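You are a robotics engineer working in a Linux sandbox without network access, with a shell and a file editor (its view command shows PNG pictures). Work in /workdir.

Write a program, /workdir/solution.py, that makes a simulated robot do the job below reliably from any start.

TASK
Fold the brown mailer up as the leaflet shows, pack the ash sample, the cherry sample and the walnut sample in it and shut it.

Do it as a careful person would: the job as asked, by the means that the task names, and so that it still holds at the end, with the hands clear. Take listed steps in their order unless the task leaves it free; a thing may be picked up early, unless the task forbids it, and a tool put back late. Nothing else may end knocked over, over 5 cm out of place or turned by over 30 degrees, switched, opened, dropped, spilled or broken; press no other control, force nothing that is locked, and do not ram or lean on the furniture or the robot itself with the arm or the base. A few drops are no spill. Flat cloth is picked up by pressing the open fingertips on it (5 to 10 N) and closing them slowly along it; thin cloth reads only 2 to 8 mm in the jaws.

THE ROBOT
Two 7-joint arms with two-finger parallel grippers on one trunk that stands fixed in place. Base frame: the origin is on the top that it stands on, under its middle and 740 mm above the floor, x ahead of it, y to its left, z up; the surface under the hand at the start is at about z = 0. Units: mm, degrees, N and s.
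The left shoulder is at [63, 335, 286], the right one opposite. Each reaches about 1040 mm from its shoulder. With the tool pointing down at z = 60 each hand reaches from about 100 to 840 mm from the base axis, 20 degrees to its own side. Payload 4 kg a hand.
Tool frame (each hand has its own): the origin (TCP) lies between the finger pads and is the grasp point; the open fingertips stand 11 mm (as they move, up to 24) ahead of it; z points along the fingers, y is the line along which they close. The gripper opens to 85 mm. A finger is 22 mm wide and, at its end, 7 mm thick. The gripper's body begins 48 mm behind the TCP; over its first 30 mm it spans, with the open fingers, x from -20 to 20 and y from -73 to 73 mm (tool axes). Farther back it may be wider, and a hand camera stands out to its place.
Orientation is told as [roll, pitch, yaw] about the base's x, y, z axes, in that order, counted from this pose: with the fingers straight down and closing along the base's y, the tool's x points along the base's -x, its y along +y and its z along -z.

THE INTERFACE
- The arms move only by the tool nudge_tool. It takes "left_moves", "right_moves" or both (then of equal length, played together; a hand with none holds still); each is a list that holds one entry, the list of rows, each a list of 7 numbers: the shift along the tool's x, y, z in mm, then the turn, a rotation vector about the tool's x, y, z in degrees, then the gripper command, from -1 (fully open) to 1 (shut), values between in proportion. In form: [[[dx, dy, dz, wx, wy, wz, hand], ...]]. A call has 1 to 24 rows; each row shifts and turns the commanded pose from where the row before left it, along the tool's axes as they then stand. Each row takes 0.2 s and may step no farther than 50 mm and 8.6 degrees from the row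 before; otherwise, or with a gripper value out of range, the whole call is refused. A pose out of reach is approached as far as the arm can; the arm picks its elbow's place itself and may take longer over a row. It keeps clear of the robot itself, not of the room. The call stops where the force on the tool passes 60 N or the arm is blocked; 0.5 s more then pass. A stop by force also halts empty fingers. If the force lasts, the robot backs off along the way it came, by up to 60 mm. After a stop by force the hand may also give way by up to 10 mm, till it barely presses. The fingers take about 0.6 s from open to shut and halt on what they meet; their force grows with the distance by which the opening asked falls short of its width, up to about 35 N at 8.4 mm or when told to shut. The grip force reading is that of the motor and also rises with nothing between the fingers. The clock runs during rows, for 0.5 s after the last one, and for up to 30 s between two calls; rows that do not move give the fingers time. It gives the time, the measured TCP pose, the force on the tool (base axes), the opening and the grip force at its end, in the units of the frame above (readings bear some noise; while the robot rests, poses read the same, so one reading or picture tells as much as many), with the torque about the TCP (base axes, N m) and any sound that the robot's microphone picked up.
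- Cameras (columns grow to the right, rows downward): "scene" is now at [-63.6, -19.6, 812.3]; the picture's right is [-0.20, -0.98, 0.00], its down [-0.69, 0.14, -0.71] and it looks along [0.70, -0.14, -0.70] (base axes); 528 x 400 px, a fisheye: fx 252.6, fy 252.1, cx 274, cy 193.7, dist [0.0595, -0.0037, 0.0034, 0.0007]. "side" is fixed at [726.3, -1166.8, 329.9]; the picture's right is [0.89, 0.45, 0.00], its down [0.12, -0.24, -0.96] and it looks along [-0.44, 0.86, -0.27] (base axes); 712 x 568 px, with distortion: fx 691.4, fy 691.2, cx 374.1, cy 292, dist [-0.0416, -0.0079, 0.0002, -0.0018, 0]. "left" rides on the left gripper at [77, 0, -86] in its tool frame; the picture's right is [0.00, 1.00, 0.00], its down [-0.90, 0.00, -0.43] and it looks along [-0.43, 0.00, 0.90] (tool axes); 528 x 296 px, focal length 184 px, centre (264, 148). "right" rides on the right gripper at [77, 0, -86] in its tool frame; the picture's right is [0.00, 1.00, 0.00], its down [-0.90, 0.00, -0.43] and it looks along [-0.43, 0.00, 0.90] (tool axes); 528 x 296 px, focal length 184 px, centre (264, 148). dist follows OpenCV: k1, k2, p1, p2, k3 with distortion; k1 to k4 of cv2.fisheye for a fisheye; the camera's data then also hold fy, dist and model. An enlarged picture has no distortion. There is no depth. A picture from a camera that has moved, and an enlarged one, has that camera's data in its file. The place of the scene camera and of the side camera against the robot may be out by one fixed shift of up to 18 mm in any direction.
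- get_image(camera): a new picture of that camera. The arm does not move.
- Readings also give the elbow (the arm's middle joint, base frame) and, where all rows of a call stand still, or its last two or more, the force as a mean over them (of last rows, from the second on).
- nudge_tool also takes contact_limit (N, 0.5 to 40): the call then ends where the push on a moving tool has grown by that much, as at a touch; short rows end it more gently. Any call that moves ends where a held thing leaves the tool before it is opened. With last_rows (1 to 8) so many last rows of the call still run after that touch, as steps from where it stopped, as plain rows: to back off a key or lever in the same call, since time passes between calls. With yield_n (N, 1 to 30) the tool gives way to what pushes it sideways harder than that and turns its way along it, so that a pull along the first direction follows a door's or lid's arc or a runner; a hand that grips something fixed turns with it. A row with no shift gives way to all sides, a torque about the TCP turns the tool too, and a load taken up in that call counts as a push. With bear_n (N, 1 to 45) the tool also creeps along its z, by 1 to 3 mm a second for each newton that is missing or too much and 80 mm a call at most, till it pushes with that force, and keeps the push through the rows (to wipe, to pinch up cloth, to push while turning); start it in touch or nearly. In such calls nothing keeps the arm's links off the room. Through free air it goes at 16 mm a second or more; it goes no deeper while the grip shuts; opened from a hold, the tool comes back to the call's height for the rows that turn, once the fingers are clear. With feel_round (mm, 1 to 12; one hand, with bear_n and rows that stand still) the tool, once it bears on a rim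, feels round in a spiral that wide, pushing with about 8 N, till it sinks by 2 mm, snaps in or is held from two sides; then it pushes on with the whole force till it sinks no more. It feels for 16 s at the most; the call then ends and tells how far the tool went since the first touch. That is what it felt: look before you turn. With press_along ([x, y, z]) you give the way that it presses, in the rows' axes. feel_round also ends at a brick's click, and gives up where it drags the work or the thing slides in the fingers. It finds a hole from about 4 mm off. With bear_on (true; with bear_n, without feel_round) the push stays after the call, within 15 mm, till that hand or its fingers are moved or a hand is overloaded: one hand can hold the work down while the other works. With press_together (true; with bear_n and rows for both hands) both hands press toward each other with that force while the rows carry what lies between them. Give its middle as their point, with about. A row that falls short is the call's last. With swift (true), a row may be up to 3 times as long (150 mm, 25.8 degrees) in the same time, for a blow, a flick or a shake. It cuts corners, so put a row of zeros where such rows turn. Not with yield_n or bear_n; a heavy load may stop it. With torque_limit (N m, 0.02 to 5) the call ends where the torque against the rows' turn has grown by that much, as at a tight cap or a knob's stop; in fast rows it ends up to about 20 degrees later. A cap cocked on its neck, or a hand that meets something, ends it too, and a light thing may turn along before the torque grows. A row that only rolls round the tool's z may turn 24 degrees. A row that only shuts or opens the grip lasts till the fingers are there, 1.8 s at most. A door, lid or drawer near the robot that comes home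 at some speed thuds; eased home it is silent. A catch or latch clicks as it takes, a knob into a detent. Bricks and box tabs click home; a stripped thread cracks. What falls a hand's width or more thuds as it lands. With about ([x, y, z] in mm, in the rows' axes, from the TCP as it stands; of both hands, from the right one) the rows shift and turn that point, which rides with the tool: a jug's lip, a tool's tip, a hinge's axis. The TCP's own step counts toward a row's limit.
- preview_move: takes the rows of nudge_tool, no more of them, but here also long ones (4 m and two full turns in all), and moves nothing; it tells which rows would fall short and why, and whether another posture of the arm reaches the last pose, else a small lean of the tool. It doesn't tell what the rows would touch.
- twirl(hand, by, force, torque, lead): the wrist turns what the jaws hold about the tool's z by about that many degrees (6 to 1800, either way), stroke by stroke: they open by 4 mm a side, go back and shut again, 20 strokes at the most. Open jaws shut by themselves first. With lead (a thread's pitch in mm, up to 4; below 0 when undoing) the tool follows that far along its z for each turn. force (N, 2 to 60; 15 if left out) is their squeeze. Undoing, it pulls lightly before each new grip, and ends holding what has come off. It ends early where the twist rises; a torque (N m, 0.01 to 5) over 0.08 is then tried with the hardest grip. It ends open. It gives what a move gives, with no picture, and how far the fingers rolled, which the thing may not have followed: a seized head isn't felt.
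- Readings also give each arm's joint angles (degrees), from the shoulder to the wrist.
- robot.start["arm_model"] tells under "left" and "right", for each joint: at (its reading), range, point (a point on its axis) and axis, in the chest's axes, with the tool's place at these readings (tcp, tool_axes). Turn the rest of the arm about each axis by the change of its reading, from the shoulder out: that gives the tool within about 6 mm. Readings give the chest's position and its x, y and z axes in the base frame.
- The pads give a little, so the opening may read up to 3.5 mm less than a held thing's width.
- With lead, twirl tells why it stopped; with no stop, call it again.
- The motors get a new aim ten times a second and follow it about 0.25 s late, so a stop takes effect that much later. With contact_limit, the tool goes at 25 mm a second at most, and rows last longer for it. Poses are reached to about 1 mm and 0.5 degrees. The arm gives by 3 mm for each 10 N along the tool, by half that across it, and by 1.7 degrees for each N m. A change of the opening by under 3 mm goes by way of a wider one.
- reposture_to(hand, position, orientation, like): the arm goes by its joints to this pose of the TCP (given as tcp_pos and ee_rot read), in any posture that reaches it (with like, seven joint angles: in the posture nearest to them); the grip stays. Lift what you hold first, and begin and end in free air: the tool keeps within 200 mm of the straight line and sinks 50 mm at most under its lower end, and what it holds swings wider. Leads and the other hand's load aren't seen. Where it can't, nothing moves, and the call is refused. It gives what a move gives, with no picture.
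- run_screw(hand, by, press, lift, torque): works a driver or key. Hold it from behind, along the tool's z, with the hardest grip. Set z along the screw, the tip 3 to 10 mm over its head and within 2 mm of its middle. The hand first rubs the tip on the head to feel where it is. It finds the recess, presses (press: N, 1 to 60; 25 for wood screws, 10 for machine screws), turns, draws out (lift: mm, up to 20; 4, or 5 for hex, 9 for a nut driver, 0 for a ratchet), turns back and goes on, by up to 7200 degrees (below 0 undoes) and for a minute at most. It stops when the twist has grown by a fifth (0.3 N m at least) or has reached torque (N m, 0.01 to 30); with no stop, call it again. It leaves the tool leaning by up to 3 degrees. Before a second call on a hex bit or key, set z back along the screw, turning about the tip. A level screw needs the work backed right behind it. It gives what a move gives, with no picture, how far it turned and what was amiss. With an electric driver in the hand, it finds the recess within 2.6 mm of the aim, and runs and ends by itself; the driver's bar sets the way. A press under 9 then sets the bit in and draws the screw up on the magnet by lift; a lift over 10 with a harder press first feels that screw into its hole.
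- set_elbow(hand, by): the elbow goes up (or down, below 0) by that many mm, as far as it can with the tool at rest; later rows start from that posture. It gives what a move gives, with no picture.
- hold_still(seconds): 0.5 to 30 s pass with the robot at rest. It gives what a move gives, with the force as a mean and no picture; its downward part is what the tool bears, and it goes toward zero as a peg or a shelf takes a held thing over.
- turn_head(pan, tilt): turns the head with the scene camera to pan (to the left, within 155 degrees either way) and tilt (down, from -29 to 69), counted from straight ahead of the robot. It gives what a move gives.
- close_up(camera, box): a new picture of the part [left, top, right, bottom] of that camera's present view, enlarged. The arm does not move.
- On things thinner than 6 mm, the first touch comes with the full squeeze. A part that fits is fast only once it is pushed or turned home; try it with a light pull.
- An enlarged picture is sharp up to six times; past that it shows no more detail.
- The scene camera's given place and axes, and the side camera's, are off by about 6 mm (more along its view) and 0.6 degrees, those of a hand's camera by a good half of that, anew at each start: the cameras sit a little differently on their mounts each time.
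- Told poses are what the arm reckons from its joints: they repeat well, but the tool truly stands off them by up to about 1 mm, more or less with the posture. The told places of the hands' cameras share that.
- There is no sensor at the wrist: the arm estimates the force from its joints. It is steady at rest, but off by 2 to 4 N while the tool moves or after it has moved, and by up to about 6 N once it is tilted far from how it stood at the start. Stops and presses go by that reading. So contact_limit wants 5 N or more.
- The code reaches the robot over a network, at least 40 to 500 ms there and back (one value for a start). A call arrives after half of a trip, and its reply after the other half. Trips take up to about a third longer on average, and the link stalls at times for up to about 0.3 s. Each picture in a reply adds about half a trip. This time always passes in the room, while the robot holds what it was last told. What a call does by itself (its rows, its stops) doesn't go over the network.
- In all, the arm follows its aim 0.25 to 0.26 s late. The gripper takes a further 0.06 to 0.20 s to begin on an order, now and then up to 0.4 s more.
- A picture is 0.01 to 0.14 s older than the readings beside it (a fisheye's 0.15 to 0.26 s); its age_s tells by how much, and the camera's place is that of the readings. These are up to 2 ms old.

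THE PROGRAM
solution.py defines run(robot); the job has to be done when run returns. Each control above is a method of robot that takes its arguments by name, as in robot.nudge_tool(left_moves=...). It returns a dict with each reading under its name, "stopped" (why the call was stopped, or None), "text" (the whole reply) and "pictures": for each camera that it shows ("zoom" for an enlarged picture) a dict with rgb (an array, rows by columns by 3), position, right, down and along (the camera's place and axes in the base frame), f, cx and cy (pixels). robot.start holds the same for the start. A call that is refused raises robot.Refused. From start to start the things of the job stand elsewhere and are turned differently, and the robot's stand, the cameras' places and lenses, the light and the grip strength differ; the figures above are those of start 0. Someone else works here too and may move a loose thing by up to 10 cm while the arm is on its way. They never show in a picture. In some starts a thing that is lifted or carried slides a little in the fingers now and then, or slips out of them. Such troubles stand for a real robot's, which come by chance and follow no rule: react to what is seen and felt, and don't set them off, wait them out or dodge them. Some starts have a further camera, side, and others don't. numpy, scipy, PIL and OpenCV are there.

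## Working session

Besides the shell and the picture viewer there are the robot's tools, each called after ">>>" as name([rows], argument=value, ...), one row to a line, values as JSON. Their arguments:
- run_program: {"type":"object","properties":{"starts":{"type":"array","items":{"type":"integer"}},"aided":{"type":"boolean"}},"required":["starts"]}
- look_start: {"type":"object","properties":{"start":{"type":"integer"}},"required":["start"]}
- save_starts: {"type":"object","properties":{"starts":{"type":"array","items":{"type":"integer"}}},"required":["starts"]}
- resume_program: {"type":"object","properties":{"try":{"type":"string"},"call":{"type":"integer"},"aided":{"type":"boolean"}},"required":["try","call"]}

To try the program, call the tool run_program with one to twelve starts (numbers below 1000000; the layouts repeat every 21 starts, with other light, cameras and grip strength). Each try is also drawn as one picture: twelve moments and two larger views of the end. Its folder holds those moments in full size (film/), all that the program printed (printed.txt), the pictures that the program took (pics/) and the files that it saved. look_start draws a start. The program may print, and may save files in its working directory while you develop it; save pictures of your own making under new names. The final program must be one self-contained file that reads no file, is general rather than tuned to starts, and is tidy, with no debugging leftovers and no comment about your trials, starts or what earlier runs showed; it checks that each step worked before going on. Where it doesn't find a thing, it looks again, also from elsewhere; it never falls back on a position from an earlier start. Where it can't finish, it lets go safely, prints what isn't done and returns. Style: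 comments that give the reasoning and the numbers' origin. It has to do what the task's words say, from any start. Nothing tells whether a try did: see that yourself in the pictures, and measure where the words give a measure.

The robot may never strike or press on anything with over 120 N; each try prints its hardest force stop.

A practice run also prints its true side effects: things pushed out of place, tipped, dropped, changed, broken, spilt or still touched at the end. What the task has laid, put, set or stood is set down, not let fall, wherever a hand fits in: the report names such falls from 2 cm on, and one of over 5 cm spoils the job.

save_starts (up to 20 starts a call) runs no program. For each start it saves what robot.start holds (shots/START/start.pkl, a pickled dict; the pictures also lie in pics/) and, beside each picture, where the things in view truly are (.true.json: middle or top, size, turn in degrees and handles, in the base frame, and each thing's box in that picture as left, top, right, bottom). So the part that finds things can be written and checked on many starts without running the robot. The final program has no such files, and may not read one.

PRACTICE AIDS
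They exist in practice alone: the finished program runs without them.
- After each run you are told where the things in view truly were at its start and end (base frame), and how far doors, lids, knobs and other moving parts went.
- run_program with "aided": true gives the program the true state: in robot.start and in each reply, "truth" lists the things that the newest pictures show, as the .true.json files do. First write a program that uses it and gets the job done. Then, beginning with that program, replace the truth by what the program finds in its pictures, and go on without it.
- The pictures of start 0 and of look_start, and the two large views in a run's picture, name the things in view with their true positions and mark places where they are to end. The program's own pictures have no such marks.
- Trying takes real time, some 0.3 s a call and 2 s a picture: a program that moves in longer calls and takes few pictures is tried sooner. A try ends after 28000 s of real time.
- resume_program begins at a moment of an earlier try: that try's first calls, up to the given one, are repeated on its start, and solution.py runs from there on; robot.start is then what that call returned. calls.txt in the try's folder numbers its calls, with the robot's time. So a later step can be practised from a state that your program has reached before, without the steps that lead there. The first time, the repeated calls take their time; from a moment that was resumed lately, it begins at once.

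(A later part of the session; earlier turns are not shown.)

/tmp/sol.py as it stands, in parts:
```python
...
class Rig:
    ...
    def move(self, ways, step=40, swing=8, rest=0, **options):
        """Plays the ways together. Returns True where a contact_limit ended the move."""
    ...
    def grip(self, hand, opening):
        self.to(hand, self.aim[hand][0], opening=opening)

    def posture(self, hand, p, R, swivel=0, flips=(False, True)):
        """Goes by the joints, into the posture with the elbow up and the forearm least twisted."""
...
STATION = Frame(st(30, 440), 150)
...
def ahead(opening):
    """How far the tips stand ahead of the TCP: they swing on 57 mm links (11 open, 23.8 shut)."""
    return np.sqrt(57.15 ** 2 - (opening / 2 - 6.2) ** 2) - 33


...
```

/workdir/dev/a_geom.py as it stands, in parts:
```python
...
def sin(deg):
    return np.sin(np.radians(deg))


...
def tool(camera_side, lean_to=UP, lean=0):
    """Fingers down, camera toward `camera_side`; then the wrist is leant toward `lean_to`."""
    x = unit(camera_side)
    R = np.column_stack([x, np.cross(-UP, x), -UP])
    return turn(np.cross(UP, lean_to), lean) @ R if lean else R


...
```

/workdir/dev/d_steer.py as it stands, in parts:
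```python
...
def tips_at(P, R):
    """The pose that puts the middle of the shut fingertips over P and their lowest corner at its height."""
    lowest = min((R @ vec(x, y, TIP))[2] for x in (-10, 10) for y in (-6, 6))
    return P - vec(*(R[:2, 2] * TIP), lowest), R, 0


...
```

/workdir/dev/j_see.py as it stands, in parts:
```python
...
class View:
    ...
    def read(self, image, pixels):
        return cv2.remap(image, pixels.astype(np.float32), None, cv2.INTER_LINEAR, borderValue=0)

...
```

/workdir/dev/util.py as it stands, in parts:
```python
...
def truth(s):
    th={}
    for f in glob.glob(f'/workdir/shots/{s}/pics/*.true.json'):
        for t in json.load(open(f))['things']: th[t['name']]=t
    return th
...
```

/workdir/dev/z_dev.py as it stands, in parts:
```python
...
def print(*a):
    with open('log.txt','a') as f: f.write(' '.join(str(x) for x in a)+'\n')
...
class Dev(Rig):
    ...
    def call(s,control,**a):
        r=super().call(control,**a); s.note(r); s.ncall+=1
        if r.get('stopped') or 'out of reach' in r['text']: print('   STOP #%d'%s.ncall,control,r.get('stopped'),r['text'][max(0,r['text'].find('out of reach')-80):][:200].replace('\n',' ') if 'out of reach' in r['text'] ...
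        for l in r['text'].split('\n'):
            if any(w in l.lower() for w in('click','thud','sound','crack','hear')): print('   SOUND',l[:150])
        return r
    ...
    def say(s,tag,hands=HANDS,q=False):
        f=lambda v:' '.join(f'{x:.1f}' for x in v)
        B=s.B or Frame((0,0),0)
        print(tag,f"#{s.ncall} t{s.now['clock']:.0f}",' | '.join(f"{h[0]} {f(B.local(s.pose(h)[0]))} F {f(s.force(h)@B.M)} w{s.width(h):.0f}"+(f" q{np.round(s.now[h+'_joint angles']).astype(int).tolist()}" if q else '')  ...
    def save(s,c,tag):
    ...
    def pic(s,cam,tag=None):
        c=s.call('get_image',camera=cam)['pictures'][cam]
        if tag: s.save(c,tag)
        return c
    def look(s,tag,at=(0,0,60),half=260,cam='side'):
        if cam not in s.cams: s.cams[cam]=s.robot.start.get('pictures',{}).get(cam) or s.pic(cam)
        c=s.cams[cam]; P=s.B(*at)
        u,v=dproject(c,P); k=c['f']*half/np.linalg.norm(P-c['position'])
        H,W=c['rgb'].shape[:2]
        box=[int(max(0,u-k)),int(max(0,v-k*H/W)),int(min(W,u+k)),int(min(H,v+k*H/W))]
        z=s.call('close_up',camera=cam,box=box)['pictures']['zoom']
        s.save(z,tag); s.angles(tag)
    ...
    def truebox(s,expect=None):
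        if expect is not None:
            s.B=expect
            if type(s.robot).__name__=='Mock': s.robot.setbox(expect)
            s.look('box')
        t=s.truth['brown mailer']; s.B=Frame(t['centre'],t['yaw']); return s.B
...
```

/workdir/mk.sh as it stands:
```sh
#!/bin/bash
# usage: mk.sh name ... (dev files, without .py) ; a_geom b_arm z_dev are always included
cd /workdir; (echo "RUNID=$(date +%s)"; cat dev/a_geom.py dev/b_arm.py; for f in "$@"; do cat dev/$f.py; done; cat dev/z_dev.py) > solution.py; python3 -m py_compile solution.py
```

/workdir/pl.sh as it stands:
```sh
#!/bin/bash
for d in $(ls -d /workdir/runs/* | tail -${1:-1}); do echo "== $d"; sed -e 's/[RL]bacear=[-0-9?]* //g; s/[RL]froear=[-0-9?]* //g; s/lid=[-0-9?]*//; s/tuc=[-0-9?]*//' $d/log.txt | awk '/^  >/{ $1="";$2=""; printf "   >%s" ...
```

```bash
cd /workdir && for d in $(ls -d runs/* | tail -6); do echo "== $d"; grep -E "^(palm|press|   STOP|   SOUND|   samples|<run_path>|[A-Za-z]*Error|  > (locked|end))" $d/log.txt | cut -c1-170; tail -1 $d/log.txt | cut -c1-200; done
```

```text
== runs/051_start10
palm g22 #170 t324 r -92.8 -10.0 39.0 F 6.4 2.5 32.2 w28
press42 aim -3 g12 #171 t327 r -96.6 -9.9 36.0 F 7.9 0.8 34.1 w19
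press46 aim -7 g0 #172 t330 r -100.0 -9.7 35.1 F 5.4 0.9 37.5 w13
press48 aim -11 g0 #173 t334 r -99.7 -9.4 33.4 F 6.5 2.0 42.2 w14
   SOUND heard: click, click
press50 aim -13 g0 #174 t336 r -100.7 -9.5 32.4 F 5.9 0.3 46.8 w13
  > locked fro=84 Rfroear=-7 Lfroear=90 bac=84 Rbacear=-23 Lout=90 Ltop=86 tuc=24? lid=-38? Linn=94 Lbacear=90 | box 2 0 2 yaw 0 tilt 0
   STOP #227 nudge_tool stopped in row 6 (left hand): the held thing left the tool; the commanded pose is now the measured one 
palm g5 #233 t459 l 94.0 -10.1 38.7 F 0.1 0.4 15.7 w20
press42 aim -5 g8 #234 t462 l 95.6 -9.9 35.7 F 6.3 -1.1 19.4 w18
press46 aim -10 g4 #235 t466 l 96.4 -10.0 35.5 F 7.4 -1.3 26.9 w15
press48 aim -15 g6 #236 t469 l 95.4 -9.4 35.4 F 16.2 -1.5 32.5 w16
press50 aim -20 g7 #237 t472 l 95.0 -9.1 35.0 F 16.6 -2.3 38.1 w16
press50 aim -22 g7 #238 t476 l 94.6 -9.4 34.9 F 18.4 -1.2 40.6 w17
press52 aim -22 g7 #239 t479 l 94.4 -9.2 34.7 F 18.9 -1.1 41.8 w17
press52 aim -22 g7 #240 t483 l 94.3 -9.4 34.8 F 17.1 -1.0 41.0 w16
press52 aim -22 g7 #241 t486 l 94.0 -9.4 34.7 F 16.7 -1.2 39.9 w17
<run_path>.Trouble: the tabs of a side wall did not click home

== runs/051_start16
palm g9 #165 t312 r -95.5 -9.3 37.1 F 8.8 1.7 32.4 w19
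press42 aim -3 g0 #166 t315 r -99.2 -9.1 35.5 F 7.2 1.7 35.3 w13
press46 aim -7 g0 #167 t318 r -99.7 -9.3 34.7 F 6.7 1.8 41.6 w13
   SOUND heard: click, click
press48 aim -9 g0 #168 t321 r -99.6 -9.4 33.0 F 7.8 1.7 42.3 w13
  > locked Rbacear=-29 lid=-39? bac=84 Lbacear=90 tuc=25? Linn=96 Ltop=84 Lout=90 Lfroear=90 Rfroear=-6 fro=84 | box 1 -0 2 yaw 0 tilt 0
   STOP #226 nudge_tool stopped in row 15 (left hand): the held thing left the tool; the commanded pose is now the measured one 
palm g1 #227 t445 l 93.6 -10.7 35.5 F 0.2 -1.7 11.6 w18
   SOUND heard: click, click
press42 aim -5 g2 #228 t448 l 95.5 -10.7 33.9 F 6.2 -0.7 15.1 w14
  > locked Rbacear=90 Rtop=82 Rinn=98 Rout=90 lid=-40? bac=84 Lbacear=90 tuc=25? Linn=96 Ltop=83 Lout=90 Lfroear=90 Rfroear=90 fro=84? | box -1 -0 2 yaw 0 tilt 0
   samples [([54.0, 7.0, 11.0], -90), ([-361.0, -173.0, 8.0], 117), ([-321.0, -88.0, 8.0], 106)]
   samples [([54.0, 7.0, 11.0], -90), ([-57.0, 5.0, 11.0], 90), ([-321.0, -88.0, 8.0], 106)]
   samples [([58.0, 6.0, 11.0], -90), ([-60.0, 6.0, 11.0], 90), ([-1.0, 5.0, 11.0], 90)]
pressed #408 t722 r -15.0 -35.2 81.3 F -1.4 0.4 5.4 w85
  > end Rlidwin=90 Rbacear=90 Llidwin=91? Rtop=78 Rinn=101 Rout=90 lid=97 bac=85? Lbacear=90? tuc=82 Linn=98? Ltop=81 Lout=90? Lfroear=90? Rfroear=90 fro=84 | box -1 -1 2
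   samples [([59.0, 8.0, 11.0], -90), ([-60.0, 6.0, 11.0], 90), ([-1.0, 6.0, 11.0], 90)]
   samples [([59.0, 8.0, 11.0], -90), ([-60.0, 6.0, 11.0], 90), ([-1.0, 6.0, 11.0], 90)]
== runs/051_start2
palm g11 #176 t315 r -94.9 -10.2 37.4 F 6.5 3.3 25.8 w19
press42 aim -5 g1 #177 t318 r -98.5 -9.9 35.9 F 3.3 1.3 36.6 w13
press46 aim -8 g0 #178 t321 r -98.6 -10.0 35.0 F 4.0 2.9 41.4 w13
press48 aim -10 g0 #179 t324 r -99.0 -9.9 34.8 F 4.9 2.9 46.5 w13
press50 aim -12 g0 #180 t327 r -99.2 -9.7 34.7 F 5.0 2.9 47.2 w13
press50 aim -12 g0 #181 t329 r -99.5 -9.8 34.7 F 5.5 3.9 50.7 w13
press52 aim -13 g0 #182 t332 r -99.7 -9.7 34.6 F 4.3 1.3 50.2 w13
press52 aim -13 g0 #183 t335 r -99.7 -9.9 34.3 F 4.2 1.4 51.5 w13
press52 aim -14 g0 #184 t338 r -99.8 -9.9 34.3 F 3.4 1.4 52.2 w13
<run_path>.Trouble: the tabs of a side wall did not click home

== runs/051_start4
palm g22 #133 t251 r -91.3 -10.6 39.0 F 5.7 3.6 35.5 w29
press42 aim -2 g16 #134 t254 r -95.1 -10.8 36.5 F 8.2 2.3 37.8 w22
press46 aim -5 g3 #135 t257 r -98.0 -11.0 35.8 F 5.4 1.8 36.3 w14
press48 aim -9 g2 #136 t260 r -98.5 -10.7 34.8 F 5.3 1.6 45.4 w14
press50 aim -10 g1 #137 t263 r -99.1 -10.4 34.3 F 4.8 1.3 48.1 w14
press50 aim -11 g0 #138 t266 r -99.8 -10.6 34.3 F 5.3 1.7 50.9 w13
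press52 aim -11 g0 #139 t269 r -99.9 -10.4 34.2 F 6.1 1.3 50.5 w13
press52 aim -12 g0 #140 t272 r -100.3 -10.5 34.2 F 5.8 2.1 53.2 w13
press52 aim -11 g0 #141 t274 r -100.4 -10.5 34.3 F 3.9 2.9 49.8 w13
<run_path>.Trouble: the tabs of a side wall did not click home

== runs/051_start6
   STOP #143 nudge_tool stopped in row 6 (right hand): the held thing left the tool; the commanded pose is now the measured one 
palm g19 #149 t319 r -94.6 -10.9 38.5 F 4.7 1.2 38.8 w22
press42 aim -1 g4 #150 t322 r -97.7 -10.6 36.2 F 5.0 -0.2 31.4 w14
press46 aim -6 g0 #151 t325 r -99.6 -10.3 35.1 F 4.5 0.5 38.5 w13
press48 aim -9 g0 #152 t329 r -100.0 -10.3 34.2 F 4.6 2.5 46.9 w13
press50 aim -10 g0 #153 t332 r -100.1 -10.4 34.2 F 3.9 2.1 48.4 w13
press50 aim -11 g0 #154 t335 r -100.4 -10.5 34.2 F 3.2 0.1 50.2 w13
press52 aim -11 g0 #155 t338 r -100.9 -10.4 34.2 F 3.9 -0.1 49.1 w13
press52 aim -12 g0 #156 t341 r -100.8 -10.4 34.1 F 4.3 0.5 51.7 w13
   SOUND heard: click, click
press52 aim -12 g0 #157 t344 r -100.5 -10.6 32.8 F 3.9 -0.3 45.6 w13
  > locked Rbacear=-22 Linn=97 Lbacear=90 Ltop=84 Lout=90 bac=84 lid=-37? tuc=25? Lfroear=90 Rfroear=-8 fro=84 | box 2 4 2 yaw 0 tilt 0
palm g5 #214 t473 l 95.8 -11.7 38.7 F 6.6 1.2 18.5 w18
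press42 aim -5 g3 #215 t476 l 97.6 -11.7 36.6 F 11.0 0.1 20.9 w14
press46 aim -10 g5 #216 t480 l 97.3 -11.5 36.3 F 15.8 -0.0 27.4 w14
press48 aim -15 g6 #217 t483 l 96.8 -11.1 35.6 F 19.4 -1.1 34.3 w15
press50 aim -20 g7 #218 t486 l 96.5 -11.1 35.5 F 19.4 -1.0 39.6 w15
press50 aim -22 g8 #219 t489 l 96.0 -10.9 35.4 F 21.0 -1.0 41.4 w15
press52 aim -22 g7 #220 t492 l 95.8 -10.9 35.4 F 22.3 -1.4 42.3 w15
press52 aim -22 g7 #221 t496 l 95.6 -11.1 35.4 F 20.2 -1.8 41.6 w15
press52 aim -22 g7 #222 t499 l 95.4 -11.0 35.4 F 20.0 -3.1 41.3 w15
<run_path>.Trouble: the tabs of a side wall did not click home

== runs/051_start9
palm g12 #171 t292 r -95.0 -10.9 37.0 F 7.5 1.3 31.8 w19
press42 aim -3 g1 #172 t296 r -98.7 -10.3 35.7 F 6.4 2.9 34.3 w13
press46 aim -7 g0 #173 t299 r -99.2 -10.4 34.3 F 6.3 1.5 38.2 w12
   SOUND heard: click, click
press48 aim -11 g0 #174 t302 r -99.5 -10.7 32.9 F 7.3 3.8 44.1 w13
  > locked Rbacear=-26? Rfroear=-7 bac=84 lid=-38? tuc=25? fro=84 Lbacear=90 Linn=96 Ltop=84 Lout=90 Lfroear=90 | box 2 1 2 yaw 0 tilt 0
   STOP #231 nudge_tool stopped in row 15 (left hand): the held thing left the tool; the commanded pose is now the measured one 
   SOUND heard: click, click
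palm g3 #232 t418 l 95.7 -11.7 34.8 F 13.7 -2.5 11.5 w18
press42 aim -5 g3 #233 t421 l 97.5 -11.4 33.9 F 19.0 -4.6 18.8 w14
  > locked Rinn=98 Rtop=82 Rbacear=90 Rout=90 Rfroear=90 bac=84 lid=-39? tuc=25? fro=84? Lbacear=90 Linn=96 Ltop=83 Lout=90 Lfroear=90 | box -3 1 2 yaw 0 tilt 0
   samples [([53.0, 6.0, 11.0], -90), ([-422.0, -0.0, 8.0], 108), ([-303.0, -114.0, 8.0], -74)]
   samples [([53.0, 6.0, 11.0], -90), ([-52.0, 6.0, 11.0], 90), ([-303.0, -114.0, 8.0], -74)]
   samples [([54.0, 6.0, 11.0], -90), ([-53.0, 7.0, 11.0], 90), ([-0.0, 6.0, 11.0], -90)]
pressed #413 t677 r -14.3 -37.1 83.8 F -3.3 -0.4 3.8 w85
  > end Rinn=100 Rtop=79 Rbacear=90 Rout=90 Rlidwin=89 Rfroear=90 bac=85? lid=95 tuc=83 fro=84 Llidwin=90? Lbacear=90? Linn=99? Ltop=80 Lout=90? Lfroear=90? | box 0 0 2 y
   samples [([53.0, 7.0, 11.0], -89), ([-53.0, 5.0, 11.0], 91), ([1.0, 5.0, 11.0], -89)]
   samples [([53.0, 7.0, 11.0], -89), ([-53.0, 5.0, 11.0], 91), ([1.0, 5.0, 11.0], -89)]
```

```bash
cd /workdir
cat > dev/e25.py <<'EOF'
def main(b):
    mock=type(b.robot).__name__=='Mock'; side=-1; hand='right'
    if mock:
        B=b.truebox(STATION); b.posture('left',tips_at(B(65,-5,3),tool(-B.V,-B.V,8))[0],tool(-B.V,-B.V,8),20); b.grip('left',0); b.posture('right',B(-99.4,0,70),tool(-B.V)); b.grip('right',30)
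    else: b.pic('scene')
    B=b.truebox(); out=side*B.U
    def astride(z,inner,outer=104.5,lean=28,v=-22):
        R=tool(-B.V,B.V,lean); w=outer-inner
        return B(side*(inner+outer)/2,v,z+11*sin(lean))-ahead(w)*R[:,2],R,w
    def lk(t):
        b.say(t+' g%.0f'%(b.now[hand+'_gripper_force']),[hand]); b.look(t,at=(side*90,0,70),half=150)
    def go(t,*a):
        b.move({hand:[astride(*x) for x in a]},step=2,rest=3); lk(t)
    b.move({hand:[astride(42,68.5,104.5,6,-3),astride(36,63.5),astride(16,62.5)]},step=6,swing=4)
    go('in78',(15,68,106),(15,74,108),(15,80,110))
    go('press',(5,80,110))
    go('drag3',(4,77,107))
    go('drag6',(3,74,104))
    go('deeper',(0,74,104))
    for inner in(80,84,88,92,96,100,92):
        if b.heard: break
        go('inner%d'%inner,(0,inner,104.5))
    b.move({hand:[astride(14,89.5)]},step=5); lk('eased')
EOF
./mk.sh c_blank h_model d_steer f_prim g_fold i_shut e25 && timeout 100 python3 dry.py 1 1 | cut -c1-200
```

```text
ok
calls 32 clock 39 elbow s max 84
```

>>> resume_program(try="048_start1", call=162, aided=true)

```text
start 1: the program ran to its end; ended at 312 s after 30 calls; force stops 0; side effects: sample box is still touched; sample box left side is still touched; sample box left inner is still touched; picture: runs/052_start1/film.png
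truly, at the start (base frame, mm): brown mailer middle [292.0, -469.0, 2.0], turned -57.0 degrees; ash sample middle [479.0, -772.0, 8.0], turned 53.0 degrees; brown mailer inside top [295.0, -467.0, 3.0], turned -57.0 degrees; cherry sample middle [510.0, -609.0, 8.0], turned -65.0 degrees; walnut sample middle [672.0, -452.0, 8.0], turned -139.0 degrees; brown mailer right inner wall middle [409.0, -647.0, 2.0], turned to 0.0 degrees (shut 90.0, open 0.0); brown mailer right wall top middle [389.0, -616.0, 2.0], turned to 0.0 degrees (shut 90.0, open 0.0); brown mailer right outer wall middle [368.0, -584.0, 2.0], turned to 0.0 degrees (shut 90.0, open 0.0); brown mailer right back ear middle [441.0, -523.0, 2.0], turned to 0.0 degrees (shut 90.0, open 0.0); brown mailer right front ear middle [283.0, -627.0, 2.0], turned to -0.0 degrees (shut 90.0, open 0.0); brown mailer right lid wing middle [516.0, -462.0, 2.0], turned to 0.0 degrees (shut 90.0, open 0.0); brown mailer back wall middle [372.0, -416.0, 2.0], turned to -0.0 degrees (shut 90.0, open 0.0); brown mailer front wall middle [212.0, -521.0, 2.0], turned to 0.0 degrees (shut 90.0, open 0.0); leaflet middle [582.0, -104.0, 133.0], turned -43.0 degrees; brown mailer lid middle [451.0, -364.0, 2.0], turned to -0.0 degrees (shut 90.0, open 0.0); brown mailer left lid wing middle [387.0, -266.0, 2.0], turned to 0.0 degrees (shut 90.0, open 0.0)
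truly, at the end (base frame, mm): brown mailer middle [336.0, -296.0, 2.0], turned 151.0 degrees; ash sample middle [479.0, -772.0, 8.0], turned 53.0 degrees; brown mailer inside top [334.0, -299.0, 3.0], turned 151.0 degrees; cherry sample middle [542.0, -643.0, 8.0], turned 45.0 degrees; walnut sample middle [717.0, -454.0, 8.0], turned -137.0 degrees; brown mailer left inner wall middle [418.0, -341.0, 40.0], turned to 116.6 degrees (shut 90.0, open 0.0); brown mailer left outer wall middle [426.0, -346.0, 36.0], turned to 90.0 degrees (shut 90.0, open 0.0); brown mailer left front ear middle [442.0, -311.0, 38.0], turned to 89.6 degrees (shut 90.0, open 0.0); brown mailer left wall top middle [424.0, -344.0, 72.0], turned to 56.8 degrees (shut 90.0, open 0.0); brown mailer left back ear middle [405.0, -378.0, 38.0], turned to 89.6 degrees (shut 90.0, open 0.0); brown mailer right outer wall middle [215.0, -229.0, 2.0], turned to 0.1 degrees (shut 90.0, open 0.0); brown mailer front wall middle [368.0, -238.0, 35.0], turned to 82.6 degrees (shut 90.0, open 0.0); brown mailer right front ear middle [258.0, -173.0, 34.0], turned to -7.0 degrees (shut 90.0, open 0.0); brown mailer back wall middle [304.0, -353.0, 36.0], turned to 82.6 degrees (shut 90.0, open 0.0); brown mailer right back ear middle [189.0, -303.0, 33.0], turned to -25.2 degrees (shut 90.0, open 0.0); brown mailer right wall top middle [182.0, -210.0, 2.0], turned to -0.1 degrees (shut 90.0, open 0.0)
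truly, parts that move: brown mailer right inner wall turns from 90 (shut) to 0 (open) degrees: 0 at the start, 0 to 0 on the way, 0 at the end; brown mailer right wall top turns from 90 (shut) to 0 (open) degrees: 0 at the start, -0.1 to 0 on the way, -0.1 at the end; brown mailer right outer wall turns from 90 (shut) to 0 (open) degrees: 0 at the start, 0 to 0.1 on the way, 0.1 at the end; brown mailer right back ear turns from 90 (shut) to 0 (open) degrees: 0 at the start, -25.2 to 0 on the way, -25.2 at the end; brown mailer right front ear turns from 90 (shut) to 0 (open) degrees: -0 at the start, -7 to -0 on the way, -7 at the end; brown mailer right lid wing turns from 90 (shut) to 0 (open) degrees: 0 at the start, 0 to 0 on the way, 0 at the end; brown mailer back wall turns from 90 (shut) to 0 (open) degrees: -0 at the start, -0 to 82.6 on the way, 82.6 at the end; brown mailer front wall turns from 90 (shut) to 0 (open) degrees: 0 at the start, 0 to 82.6 on the way, 82.6 at the end
```

```bash
cd /workdir && ./pl.sh
```

```text
== /workdir/runs/052_start1

in78 g3 #3 t287 r -91.0 -10.8 40.3 F 7.4 -0.5 4.0 w31   >  Ltop=36 Linn=123 Lout=90 fro=80 bac=80 | box 0 0 2 yaw 0 tilt 0
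   STOP #6 nudge_tool stopped in row 1 (right hand): the held thing left the tool; the commanded pose is now the measured one 
press g2 #7 t291 r -92.5 -10.5 38.1 F 7.9 0.7 21.3 w31   >  Ltop=40 Linn=122 Lout=90 fro=81 bac=81 | box 0 0 2 yaw 0 tilt 0
drag3 g2 #9 t293 r -92.7 -10.5 37.9 F 4.1 1.9 22.9 w31   >  Ltop=42 Linn=120 Lout=90 fro=81 bac=81 | box -1 -0 2 yaw 0 tilt 0
drag6 g1 #11 t294 r -92.8 -10.5 37.8 F 0.4 0.2 24.4 w31   >  Ltop=43 Linn=119 Lout=90 fro=81 bac=81 | box -1 -0 2 yaw 0 tilt 0
deeper g3 #13 t297 r -93.2 -10.4 37.2 F -0.1 0.0 29.1 w31   >  Ltop=44 Linn=118 Lout=90 fro=81 bac=81 | box -1 -0 2 yaw 0 tilt 0
inner80 g10 #15 t299 r -93.9 -10.1 37.2 F 5.3 0.3 28.8 w28   >  Ltop=44 Linn=122 Lout=90 fro=81 bac=81 | box -1 -0 2 yaw 0 tilt 0
inner84 g3 #17 t301 r -95.3 -10.4 37.1 F 3.9 1.2 29.3 w22   >  Ltop=47 Linn=122 Lout=90 fro=82 bac=82 | box -1 -0 2 yaw 0 tilt 0
inner88 g9 #19 t302 r -96.4 -10.3 36.9 F 6.3 -1.0 25.4 w20   >  Ltop=49 Linn=122 Lout=90 fro=82 bac=82 | box -1 -0 2 yaw 0 tilt 0
inner92 g6 #21 t304 r -97.7 -10.5 36.5 F 7.4 -1.6 27.3 w14   >  Ltop=54 Linn=121 Lout=90 fro=82 bac=82 | box -1 -0 2 yaw 0 tilt 0
inner96 g10 #23 t306 r -99.1 -10.6 36.5 F 9.1 -2.4 29.3 w12   >  Ltop=56 Linn=121 Lout=90 fro=82 bac=82 | box -1 -0 2 yaw 0 tilt 0
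inner100 g19 #25 t308 r -100.9 -10.6 36.1 F 9.1 -2.5 27.1 w10   >  Ltop=60 Linn=120 Lout=90 fro=82 bac=82 | box -1 0 2 yaw 0 tilt 0
inner92 g0 #27 t310 r -100.8 -10.7 35.9 F 0.6 -0.4 24.2 w13   >  Ltop=64 Linn=114 Lout=90 fro=82 bac=82 | box -1 0 2 yaw 0 tilt 0
eased g1 #29 t312 r -98.3 -11.0 40.8 F -2.3 -0.7 0.2 w16   >  Ltop=57 Linn=117 Lout=90 fro=83 bac=83 | box -1 0 2 yaw 0 tilt 0
```

```bash
cd /workdir && for d in runs/051*; do echo == $d; grep -E "^  > (back|ear|ears|rolled) " $d/log.txt | tr ' ' '\n' | grep -E "^(back|ear|ears|rolled|[LR]top|[LR]inn|fro=|bac=|[LR](fro|bac)ear=[0-9])" | tr '\n' ' ' | sed 's/ \(ears\? \|rolled\)/\n  \1/g'; echo; done; python3 - <<'EOF'
import sys; sys.path.insert(0,'dev')
from util import truth
t=truth(17)
for k,v in t.items():
    if 'mailer' in k and ('left' in k or k=='brown mailer' or 'front wall' in k or 'inside' in k): print({a:b for a,b in v.items() if a not in('box',)})
EOF
```

```text
== runs/051_start10
back fro=85 bac=82
  ear fro=84 bac=77 Lbacear=90
  ears fro=79 Lfroear=92 bac=77 Lbacear=90
  rolled fro=79 Lfroear=90 bac=77 Ltop=12 Linn=124 Lbacear=90
  ear fro=84 Lfroear=90 bac=84 Rbacear=91 Ltop=85 Linn=94 Lbacear=90
  ears fro=84 Rfroear=91? Lfroear=90 bac=84 Rbacear=91? Ltop=85 Linn=94 Lbacear=90
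  rolled fro=84 Rfroear=89 Rtop=7 Lfroear=90 Rinn=128 bac=84? Rbacear=89 Ltop=85 Linn=94 Lbacear=90 
== runs/051_start16
back bac=84 fro=84
  ear bac=80 Lbacear=89 fro=84
  ears bac=80 Lbacear=89 Lfroear=91 fro=79
  rolled bac=79 Lbacear=90 Linn=128 Ltop=11 Lfroear=90 fro=79
  ear Rbacear=90 bac=84 Lbacear=90 Linn=96 Ltop=83 Lfroear=90 fro=84
  ears Rbacear=90? bac=84 Lbacear=90 Linn=96 Ltop=83 Lfroear=90 Rfroear=91? fro=84
  rolled Rbacear=89 Rtop=9 Rinn=130 bac=84 Lbacear=90 Linn=96 Ltop=83 Lfroear=90 Rfroear=89 fro=84? 
== runs/051_start2
back bac=83 fro=84
  ear Lbacear=90 bac=79 fro=84
  ears Lbacear=90 bac=79 Lfroear=90 fro=80
  rolled Lbacear=90 Linn=128 Ltop=10 bac=79 Lfroear=90 fro=79 
== runs/051_start4
back fro=84 bac=82
  ear fro=84 Lbacear=90 bac=77
  ears Lfroear=90 fro=78 Lbacear=90 bac=77
  rolled Lfroear=90 fro=78 Ltop=13 Linn=124 Lbacear=90 bac=77 
== runs/051_start6
back bac=82 fro=85
  ear Lbacear=90 bac=77 fro=85
  ears Lbacear=90 bac=77 Lfroear=90 fro=80
  rolled Linn=124 Lbacear=90 Ltop=12 bac=77 Lfroear=90 fro=80
  ear Rbacear=90 Linn=97 Lbacear=90 Ltop=82 bac=84 Lfroear=90 fro=84
  ears Rbacear=90? Linn=97 Lbacear=90 Ltop=82 bac=84 Lfroear=90 Rfroear=92? fro=84
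  rolled Rbacear=89 Rinn=130 Rtop=10 Linn=97 Lbacear=90 Ltop=82 bac=84? Lfroear=90 Rfroear=89 fro=84 
== runs/051_start9
back bac=83 fro=85
  ear bac=79 fro=85 Lbacear=89
  ears bac=79 fro=78 Lbacear=89 Lfroear=90
  rolled bac=79 fro=78 Lbacear=90 Linn=127 Ltop=11 Lfroear=90
  ear Rbacear=90 bac=84 fro=84 Lbacear=90 Linn=96 Ltop=83 Lfroear=90
  ears Rbacear=90? Rfroear=90? bac=84 fro=84 Lbacear=90 Linn=96 Ltop=83 Lfroear=90
  rolled Rinn=130 Rtop=9 Rbacear=89 Rfroear=89 bac=84? fro=84 Lbacear=90 Linn=96 Ltop=83 Lfroear=90 
{'name': 'brown mailer', 'centre': [282.0, -366.0, 2.0], 'size': [206.0, 123.0, 3.0], 'yaw': -170.0, 'tilt': 0, 'foot_top_z': [0.0, 3.0]}
{'name': 'brown mailer inside', 'top': [282.0, -370.0, 3.0], 'size': [162.0, 96.0], 'yaw': -170.0}
{'name': 'brown mailer left lid wing', 'centre': [432.0, -532.0, 2.0], 'handles': [[460.0, -539.0, 2.0]], 'moves': 'turns', 'axis': [0.18, -0.98, 0.0], 'pivot': [406.0, -535.0, 2.0], 'now': 0.0, 'shut_open': [90.0, 0.0]}
{'name': 'brown mailer left front ear', 'centre': [390.0, -249.0, 2.0], 'handles': [[412.0, -249.0, 2.0]], 'moves': 'turns', 'axis': [0.18, -0.98, 0.0], 'pivot': [362.0, -252.0, 2.0], 'now': -0.0, 'shut_open': [90.0, 0.0]}
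{'name': 'brown mailer left back ear', 'centre': [424.0, -436.0, 2.0], 'handles': [[445.0, -428.0, 2.0]], 'moves': 'turns', 'axis': [0.18, -0.98, 0.0], 'pivot': [397.0, -443.0, 2.0], 'now': 0.0, 'shut_open': [90.0, 0.0]}
{'name': 'brown mailer front wall', 'centre': [264.0, -272.0, 2.0], 'moves': 'turns', 'axis': [0.98, 0.18, 0.0], 'pivot': [270.0, -305.0, 2.0], 'now': 0.0, 'shut_open': [90.0, 0.0]}
{'name': 'brown mailer left outer wall', 'centre': [417.0, -341.0, 2.0], 'moves': 'turns', 'axis': [0.18, -0.98, 0.0], 'pivot': [383.0, -347.0, 2.0], 'now': 0.0, 'shut_open': [90.0, 0.0]}
{'name': 'brown mailer left wall top', 'centre': [455.0, -334.0, 2.0], 'moves': 'turns', 'axis': [0.18, -0.98, 0.0], 'pivot': [451.0, -334.0, 2.0], 'now': 0.0, 'shut_open': [90.0, 0.0]}
```

```bash
cd /workdir && python3 - <<'EOF'
s=open('dev/e25.py').read()
a=s.index("    go('in78'"); b=s.index("    b.move({hand:[astride(14,89.5)]}")
s=s[:a]+'''    go('pinch',(15,68,104.5),(14,80,104.5),(13,90,104.5),(12,101,101),(6,101,101))
    go('loose',(4,88,102))
    go('wide',(3,76,104))
    for t,a in(('drag',(2,70,98)),('deeper',(-3,70,98)),('deeper2',(-7,68,96)),('c86',(-3,82,102)),('c92',(-3,90,102)),('c100',(-3,100,102)),('o',(-3,86,100))):
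        if b.heard: break
        go(t,a)
'''+s[b:]
open('dev/e25.py','w').write(s)
EOF
./mk.sh c_blank h_model d_steer f_prim g_fold i_shut e25 && timeout 100 python3 dry.py 1 1 | cut -c1-200
```

```text
ok
calls 28 clock 39 elbow s max 84
```

>>> resume_program(try="048_start1", call=162, aided=true)

```text
start 1: the program ran to its end; ended at 311 s after 25 calls; force stops 0; side effects: sample box is still touched; sample box left side is still touched; sample box left inner is still touched; picture: runs/053_start1/film.png
truly, at the start (base frame, mm): brown mailer middle [292.0, -469.0, 2.0], turned -57.0 degrees; ash sample middle [479.0, -772.0, 8.0], turned 53.0 degrees; brown mailer inside top [295.0, -467.0, 3.0], turned -57.0 degrees; cherry sample middle [510.0, -609.0, 8.0], turned -65.0 degrees; walnut sample middle [672.0, -452.0, 8.0], turned -139.0 degrees; brown mailer right inner wall middle [409.0, -647.0, 2.0], turned to 0.0 degrees (shut 90.0, open 0.0); brown mailer right wall top middle [389.0, -616.0, 2.0], turned to 0.0 degrees (shut 90.0, open 0.0); brown mailer right outer wall middle [368.0, -584.0, 2.0], turned to 0.0 degrees (shut 90.0, open 0.0); brown mailer right back ear middle [441.0, -523.0, 2.0], turned to 0.0 degrees (shut 90.0, open 0.0); brown mailer right front ear middle [283.0, -627.0, 2.0], turned to -0.0 degrees (shut 90.0, open 0.0); brown mailer right lid wing middle [516.0, -462.0, 2.0], turned to 0.0 degrees (shut 90.0, open 0.0); brown mailer back wall middle [372.0, -416.0, 2.0], turned to -0.0 degrees (shut 90.0, open 0.0); brown mailer front wall middle [212.0, -521.0, 2.0], turned to 0.0 degrees (shut 90.0, open 0.0); leaflet middle [582.0, -104.0, 133.0], turned -43.0 degrees; brown mailer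 lid middle [451.0, -364.0, 2.0], turned to -0.0 degrees (shut 90.0, open 0.0); brown mailer left lid wing middle [387.0, -266.0, 2.0], turned to 0.0 degrees (shut 90.0, open 0.0)
truly, at the end (base frame, mm): brown mailer middle [336.0, -296.0, 2.0], turned 151.0 degrees; ash sample middle [479.0, -772.0, 8.0], turned 53.0 degrees; brown mailer inside top [334.0, -299.0, 3.0], turned 151.0 degrees; cherry sample middle [542.0, -643.0, 8.0], turned 45.0 degrees; walnut sample middle [717.0, -454.0, 8.0], turned -137.0 degrees; brown mailer left inner wall middle [418.0, -341.0, 39.0], turned to 108.1 degrees (shut 90.0, open 0.0); brown mailer left outer wall middle [427.0, -346.0, 36.0], turned to 89.7 degrees (shut 90.0, open 0.0); brown mailer left front ear middle [442.0, -311.0, 38.0], turned to 89.5 degrees (shut 90.0, open 0.0); brown mailer left wall top middle [424.0, -344.0, 72.0], turned to 66.2 degrees (shut 90.0, open 0.0); brown mailer left back ear middle [406.0, -377.0, 38.0], turned to 89.5 degrees (shut 90.0, open 0.0); brown mailer right outer wall middle [215.0, -229.0, 2.0], turned to 0.1 degrees (shut 90.0, open 0.0); brown mailer front wall middle [367.0, -238.0, 36.0], turned to 83.3 degrees (shut 90.0, open 0.0); brown mailer right front ear middle [257.0, -174.0, 34.0], turned to -7.0 degrees (shut 90.0, open 0.0); brown mailer back wall middle [304.0, -353.0, 36.0], turned to 83.1 degrees (shut 90.0, open 0.0); brown mailer right back ear middle [189.0, -303.0, 33.0], turned to -25.2 degrees (shut 90.0, open 0.0); brown mailer right wall top middle [182.0, -211.0, 2.0], turned to -0.1 degrees (shut 90.0, open 0.0)
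truly, parts that move: brown mailer right inner wall turns from 90 (shut) to 0 (open) degrees: 0 at the start, 0 to 0 on the way, 0 at the end; brown mailer right wall top turns from 90 (shut) to 0 (open) degrees: 0 at the start, -0.1 to 0 on the way, -0.1 at the end; brown mailer right outer wall turns from 90 (shut) to 0 (open) degrees: 0 at the start, 0 to 0.1 on the way, 0.1 at the end; brown mailer right back ear turns from 90 (shut) to 0 (open) degrees: 0 at the start, -25.2 to 0 on the way, -25.2 at the end; brown mailer right front ear turns from 90 (shut) to 0 (open) degrees: -0 at the start, -7 to -0 on the way, -7 at the end; brown mailer right lid wing turns from 90 (shut) to 0 (open) degrees: 0 at the start, 0 to 0 on the way, 0 at the end; brown mailer back wall turns from 90 (shut) to 0 (open) degrees: -0 at the start, -0 to 83.4 on the way, 83.1 at the end; brown mailer front wall turns from 90 (shut) to 0 (open) degrees: 0 at the start, 0 to 83.4 on the way, 83.3 at the end
```

```bash
cd /workdir && ./pl.sh
```

```text
== /workdir/runs/053_start1

pinch g21 #3 t288 r -96.8 -10.1 38.5 F 12.0 -0.8 22.4 w18   >  Ltop=49 Linn=123 Lout=90 fro=81 bac=81 | box -1 -0 2 yaw 0 tilt 0
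loose g2 #6 t290 r -98.6 -10.3 37.2 F 0.4 1.8 19.4 w14   >  Ltop=54 Linn=121 Lout=90 fro=82 bac=82 | box -1 -0 2 yaw 0 tilt 0
wide g1 #8 t292 r -98.1 -10.3 36.5 F -7.5 1.2 20.2 w28   >  Ltop=60 Linn=109 Lout=90 fro=82 bac=82 | box -1 -0 2 yaw 0 tilt 0
drag g0 #10 t295 r -97.4 -10.3 36.1 F -15.1 0.2 20.5 w28   >  Ltop=65 Linn=103 Lout=91 fro=83 bac=83 | box -1 -0 2 yaw 0 tilt 0
deeper g1 #12 t297 r -96.2 -10.0 34.1 F -11.6 0.9 28.9 w28   >  Ltop=78 Linn=90 Lout=91 fro=83 bac=83 | box -1 -0 2 yaw 0 tilt 0
deeper2 g0 #14 t299 r -96.2 -9.9 33.8 F -13.1 2.1 38.8 w28   >  Ltop=78 Linn=89 Lout=91 fro=83 bac=83 | box -1 -0 2 yaw 0 tilt 0
c86 g7 #16 t302 r -94.5 -10.0 34.2 F -0.2 1.4 28.0 w23   >  Ltop=78 Linn=89 Lout=91 fro=83 bac=83 | box -1 -0 2 yaw 0 tilt 0
c92 g14 #18 t304 r -97.1 -10.1 34.5 F 3.5 -0.8 32.5 w18   >  Ltop=73 Linn=100 Lout=90 fro=83 bac=83 | box -1 -0 2 yaw 0 tilt 0
c100 g20 #20 t306 r -100.0 -10.0 34.9 F 9.1 0.7 38.3 w12   >  Ltop=70 Linn=109 Lout=90 fro=83 bac=83 | box -1 0 2 yaw 0 tilt 0
o g0 #22 t309 r -99.6 -10.1 34.9 F -3.4 0.0 31.4 w14   >  Ltop=69 Linn=109 Lout=90 fro=83 bac=83 | box -1 0 2 yaw 0 tilt 0
eased g2 #24 t311 r -98.6 -10.7 39.2 F -4.1 -1.6 -2.1 w15   >  Ltop=66 Linn=108 Lout=90 fro=83 bac=83 | box -1 0 2 yaw 0 tilt 0
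```

```bash
cd /workdir
sed -i "s/f\"{ab(n)}={t\['now'\]:.0f}\"/f\"{ab(n)}={t['now']:.{int(getattr(s,'fine',0) and any(k in n for k in('top','inner','outer')))}f}\"/; s/w{s.width(h):.0f}/w{s.width(h):.1f}/" dev/z_dev.py
python3 - <<'EOF'
s=open('dev/e25.py').read()
a=s.index("    go('loose'"); b=s.index("    b.move({hand:[astride(14,89.5)]}")
s=s[:a]+'''    b.fine=1
    go('set',(4,88,102),(3,76,104),(2,70,98),(-4,70,98))
    b.call('hold_still',seconds=2)
    for w in(11,10,9,8,7,5):
        if b.heard: break
        c=98.5
        b.move({hand:[astride(10,c-8,c+8)]+[astride(10,c-w/2,c+w/2)]*3},step=4,rest=2); lk('air%d'%w)
        b.move({hand:[astride(-7,c-w/2,c+w/2)]},step=4,rest=3); lk('down%d'%w)
'''+s[b:]
open('dev/e25.py','w').write(s)
EOF
./mk.sh c_blank h_model d_steer f_prim g_fold i_shut e25 && timeout 100 python3 dry.py 1 1 | cut -c1-200
```

```text
ok
calls 37 clock 55 elbow s max 84
```

>>> resume_program(try="048_start1", call=162, aided=true)

```text
start 1: the program ran to its end; ended at 318 s after 24 calls; force stops 0; side effects: sample box is still touched; sample box left side is still touched; picture: runs/054_start1/film.png
truly, at the start (base frame, mm): brown mailer middle [292.0, -469.0, 2.0], turned -57.0 degrees; ash sample middle [479.0, -772.0, 8.0], turned 53.0 degrees; brown mailer inside top [295.0, -467.0, 3.0], turned -57.0 degrees; cherry sample middle [510.0, -609.0, 8.0], turned -65.0 degrees; walnut sample middle [672.0, -452.0, 8.0], turned -139.0 degrees; brown mailer right inner wall middle [409.0, -647.0, 2.0], turned to 0.0 degrees (shut 90.0, open 0.0); brown mailer right wall top middle [389.0, -616.0, 2.0], turned to 0.0 degrees (shut 90.0, open 0.0); brown mailer right outer wall middle [368.0, -584.0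, 2.0], turned to 0.0 degrees (shut 90.0, open 0.0); brown mailer right back ear middle [441.0, -523.0, 2.0], turned to 0.0 degrees (shut 90.0, open 0.0); brown mailer right front ear middle [283.0, -627.0, 2.0], turned to -0.0 degrees (shut 90.0, open 0.0); brown mailer right lid wing middle [516.0, -462.0, 2.0], turned to 0.0 degrees (shut 90.0, open 0.0); brown mailer back wall middle [372.0, -416.0, 2.0], turned to -0.0 degrees (shut 90.0, open 0.0); brown mailer front wall middle [212.0, -521.0, 2.0], turned to 0.0 degrees (shut 90.0, open 0.0); leaflet middle [582.0, -104.0, 133.0], turned -43.0 degrees; brown mailer lid middle [451.0, -364.0, 2.0], turned to -0.0 degrees (shut 90.0, open 0.0); brown mailer left lid wing middle [387.0, -266.0, 2.0], turned to 0.0 degrees (shut 90.0, open 0.0)
truly, at the end (base frame, mm): brown mailer middle [336.0, -296.0, 2.0], turned 151.0 degrees; ash sample middle [479.0, -772.0, 8.0], turned 53.0 degrees; brown mailer inside top [334.0, -299.0, 3.0], turned 151.0 degrees; cherry sample middle [542.0, -643.0, 8.0], turned 45.0 degrees; walnut sample middle [717.0, -454.0, 8.0], turned -137.0 degrees; brown mailer left inner wall middle [420.0, -342.0, 37.0], turned to 92.8 degrees (shut 90.0, open 0.0); brown mailer left outer wall middle [427.0, -346.0, 36.0], turned to 89.6 degrees (shut 90.0, open 0.0); brown mailer left front ear middle [442.0, -311.0, 37.0], turned to 89.7 degrees (shut 90.0, open 0.0); brown mailer left wall top middle [424.0, -344.0, 71.0], turned to 86.6 degrees (shut 90.0, open 0.0); brown mailer left back ear middle [405.0, -377.0, 37.0], turned to 89.7 degrees (shut 90.0, open 0.0); brown mailer right outer wall middle [215.0, -229.0, 2.0], turned to 0.1 degrees (shut 90.0, open 0.0); brown mailer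 front wall middle [367.0, -239.0, 36.0], turned to 84.2 degrees (shut 90.0, open 0.0); brown mailer right front ear middle [258.0, -174.0, 34.0], turned to -7.0 degrees (shut 90.0, open 0.0); brown mailer back wall middle [305.0, -353.0, 36.0], turned to 84.2 degrees (shut 90.0, open 0.0); brown mailer right back ear middle [190.0, -302.0, 33.0], turned to -25.2 degrees (shut 90.0, open 0.0); brown mailer right wall top middle [182.0, -211.0, 2.0], turned to -0.1 degrees (shut 90.0, open 0.0)
truly, parts that move: brown mailer right inner wall turns from 90 (shut) to 0 (open) degrees: 0 at the start, 0 to 0 on the way, 0 at the end; brown mailer right wall top turns from 90 (shut) to 0 (open) degrees: 0 at the start, -0.1 to 0 on the way, -0.1 at the end; brown mailer right outer wall turns from 90 (shut) to 0 (open) degrees: 0 at the start, 0 to 0.1 on the way, 0.1 at the end; brown mailer right back ear turns from 90 (shut) to 0 (open) degrees: 0 at the start, -25.2 to 0 on the way, -25.2 at the end; brown mailer right front ear turns from 90 (shut) to 0 (open) degrees: -0 at the start, -7 to -0 on the way, -7 at the end; brown mailer right lid wing turns from 90 (shut) to 0 (open) degrees: 0 at the start, 0 to 0 on the way, 0 at the end; brown mailer back wall turns from 90 (shut) to 0 (open) degrees: -0 at the start, -0 to 84.2 on the way, 84.2 at the end; brown mailer front wall turns from 90 (shut) to 0 (open) degrees: 0 at the start, 0 to 84.2 on the way, 84.2 at the end
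```

```bash
cd /workdir && ./pl.sh
```

```text
== /workdir/runs/054_start1

pinch g21 #3 t288 r -96.8 -10.1 38.5 F 12.0 -0.8 22.4 w17.6   >  Ltop=49 Linn=123 Lout=90 fro=81 bac=81 | box -1 -0 2 yaw 0 tilt 0
set g0 #6 t292 r -96.6 -9.7 35.0 F -13.1 2.0 34.3 w28.2   >  Ltop=70.3 Linn=97.8 Lout=90.7 fro=82 bac=82 | box -1 -0 2 yaw 0 tilt 0
air11 g3 #9 t298 r -99.5 -10.3 36.6 F 1.9 0.3 1.7 w12.2   >  Ltop=69.5 Linn=108.0 Lout=89.8 fro=83 bac=83 | box -1 -0 2 yaw 0 tilt 0
   STOP #11 nudge_tool stopped in row 8 (right hand): the held thing left the tool; the commanded pose is now the measured one 
down11 g0 #12 t303 r -100.2 -10.7 35.0 F 3.9 -1.6 44.0 w11.2   >  Ltop=69.7 Linn=108.7 Lout=89.8 fro=83 bac=83 | box -1 -0 2 yaw 0 tilt 0
air10 g3 #14 t306 r -100.1 -11.5 36.6 F -1.2 -5.1 3.7 w11.5   >  Ltop=69.5 Linn=108.4 Lout=89.8 fro=83 bac=83 | box -1 -0 2 yaw 0 tilt 0
down10 g3 #16 t309 r -100.1 -10.6 35.1 F 2.7 -1.3 46.5 w11.5   >  Ltop=69.9 Linn=108.0 Lout=89.8 fro=83 bac=83 | box -1 0 2 yaw 0 tilt 0
air9 g3 #18 t312 r -100.6 -11.0 36.7 F -2.8 -5.2 4.9 w9.9   >  Ltop=69.3 Linn=109.9 Lout=89.9 fro=83 bac=83 | box -1 0 2 yaw 0 tilt 0
   STOP #20 nudge_tool stopped in row 8 (right hand): the held thing left the tool; the commanded pose is now the measured one 
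   SOUND heard: click, click
down9 g2 #21 t316 r -101.0 -11.1 33.6 F 1.6 0.1 43.4 w9.6   >  Ltop=86.9 Linn=93.4 Lout=89.6 fro=84 bac=84 | box -1 0 2 yaw 0 tilt 0
eased g2 #23 t318 r -98.6 -10.9 38.5 F -3.6 -0.2 -1.2 w15.4   >  Ltop=86.6 Linn=92.8 Lout=89.6 fro=84 bac=84 | box -1 0 2 yaw 0 tilt 0
```

```bash
cd /workdir
python3 - <<'EOF'
s=open('dev/e25.py').read()
a=s.index("    for w in(11,10"); b=s.index("    b.move({hand:[astride(14,89.5)]}")
s=s[:a]+'''    for w in(0,5,7):
        if b.heard: break
        c=99.
        b.move({hand:[astride(10,c-8,c+8)]+[astride(10,c-w/2,c+w/2)]*4},step=4,rest=2); lk('air%d'%w)
        for z,ww in((2,w),(-3,w),(-7,w),(-7,w+5),(-7,12)):
            if b.heard: break
            b.move({hand:[astride(z,c-ww/2,c+ww/2)]},step=4,rest=3); lk('down%d_%d_%d'%(w,z,ww))
'''+s[b:]
open('dev/e25.py','w').write(s)
EOF
./mk.sh c_blank h_model d_steer f_prim g_fold i_shut e25 && timeout 100 python3 dry.py 1 1 | cut -c1-200
```

```text
ok
calls 23 clock 35 elbow s max 84
```

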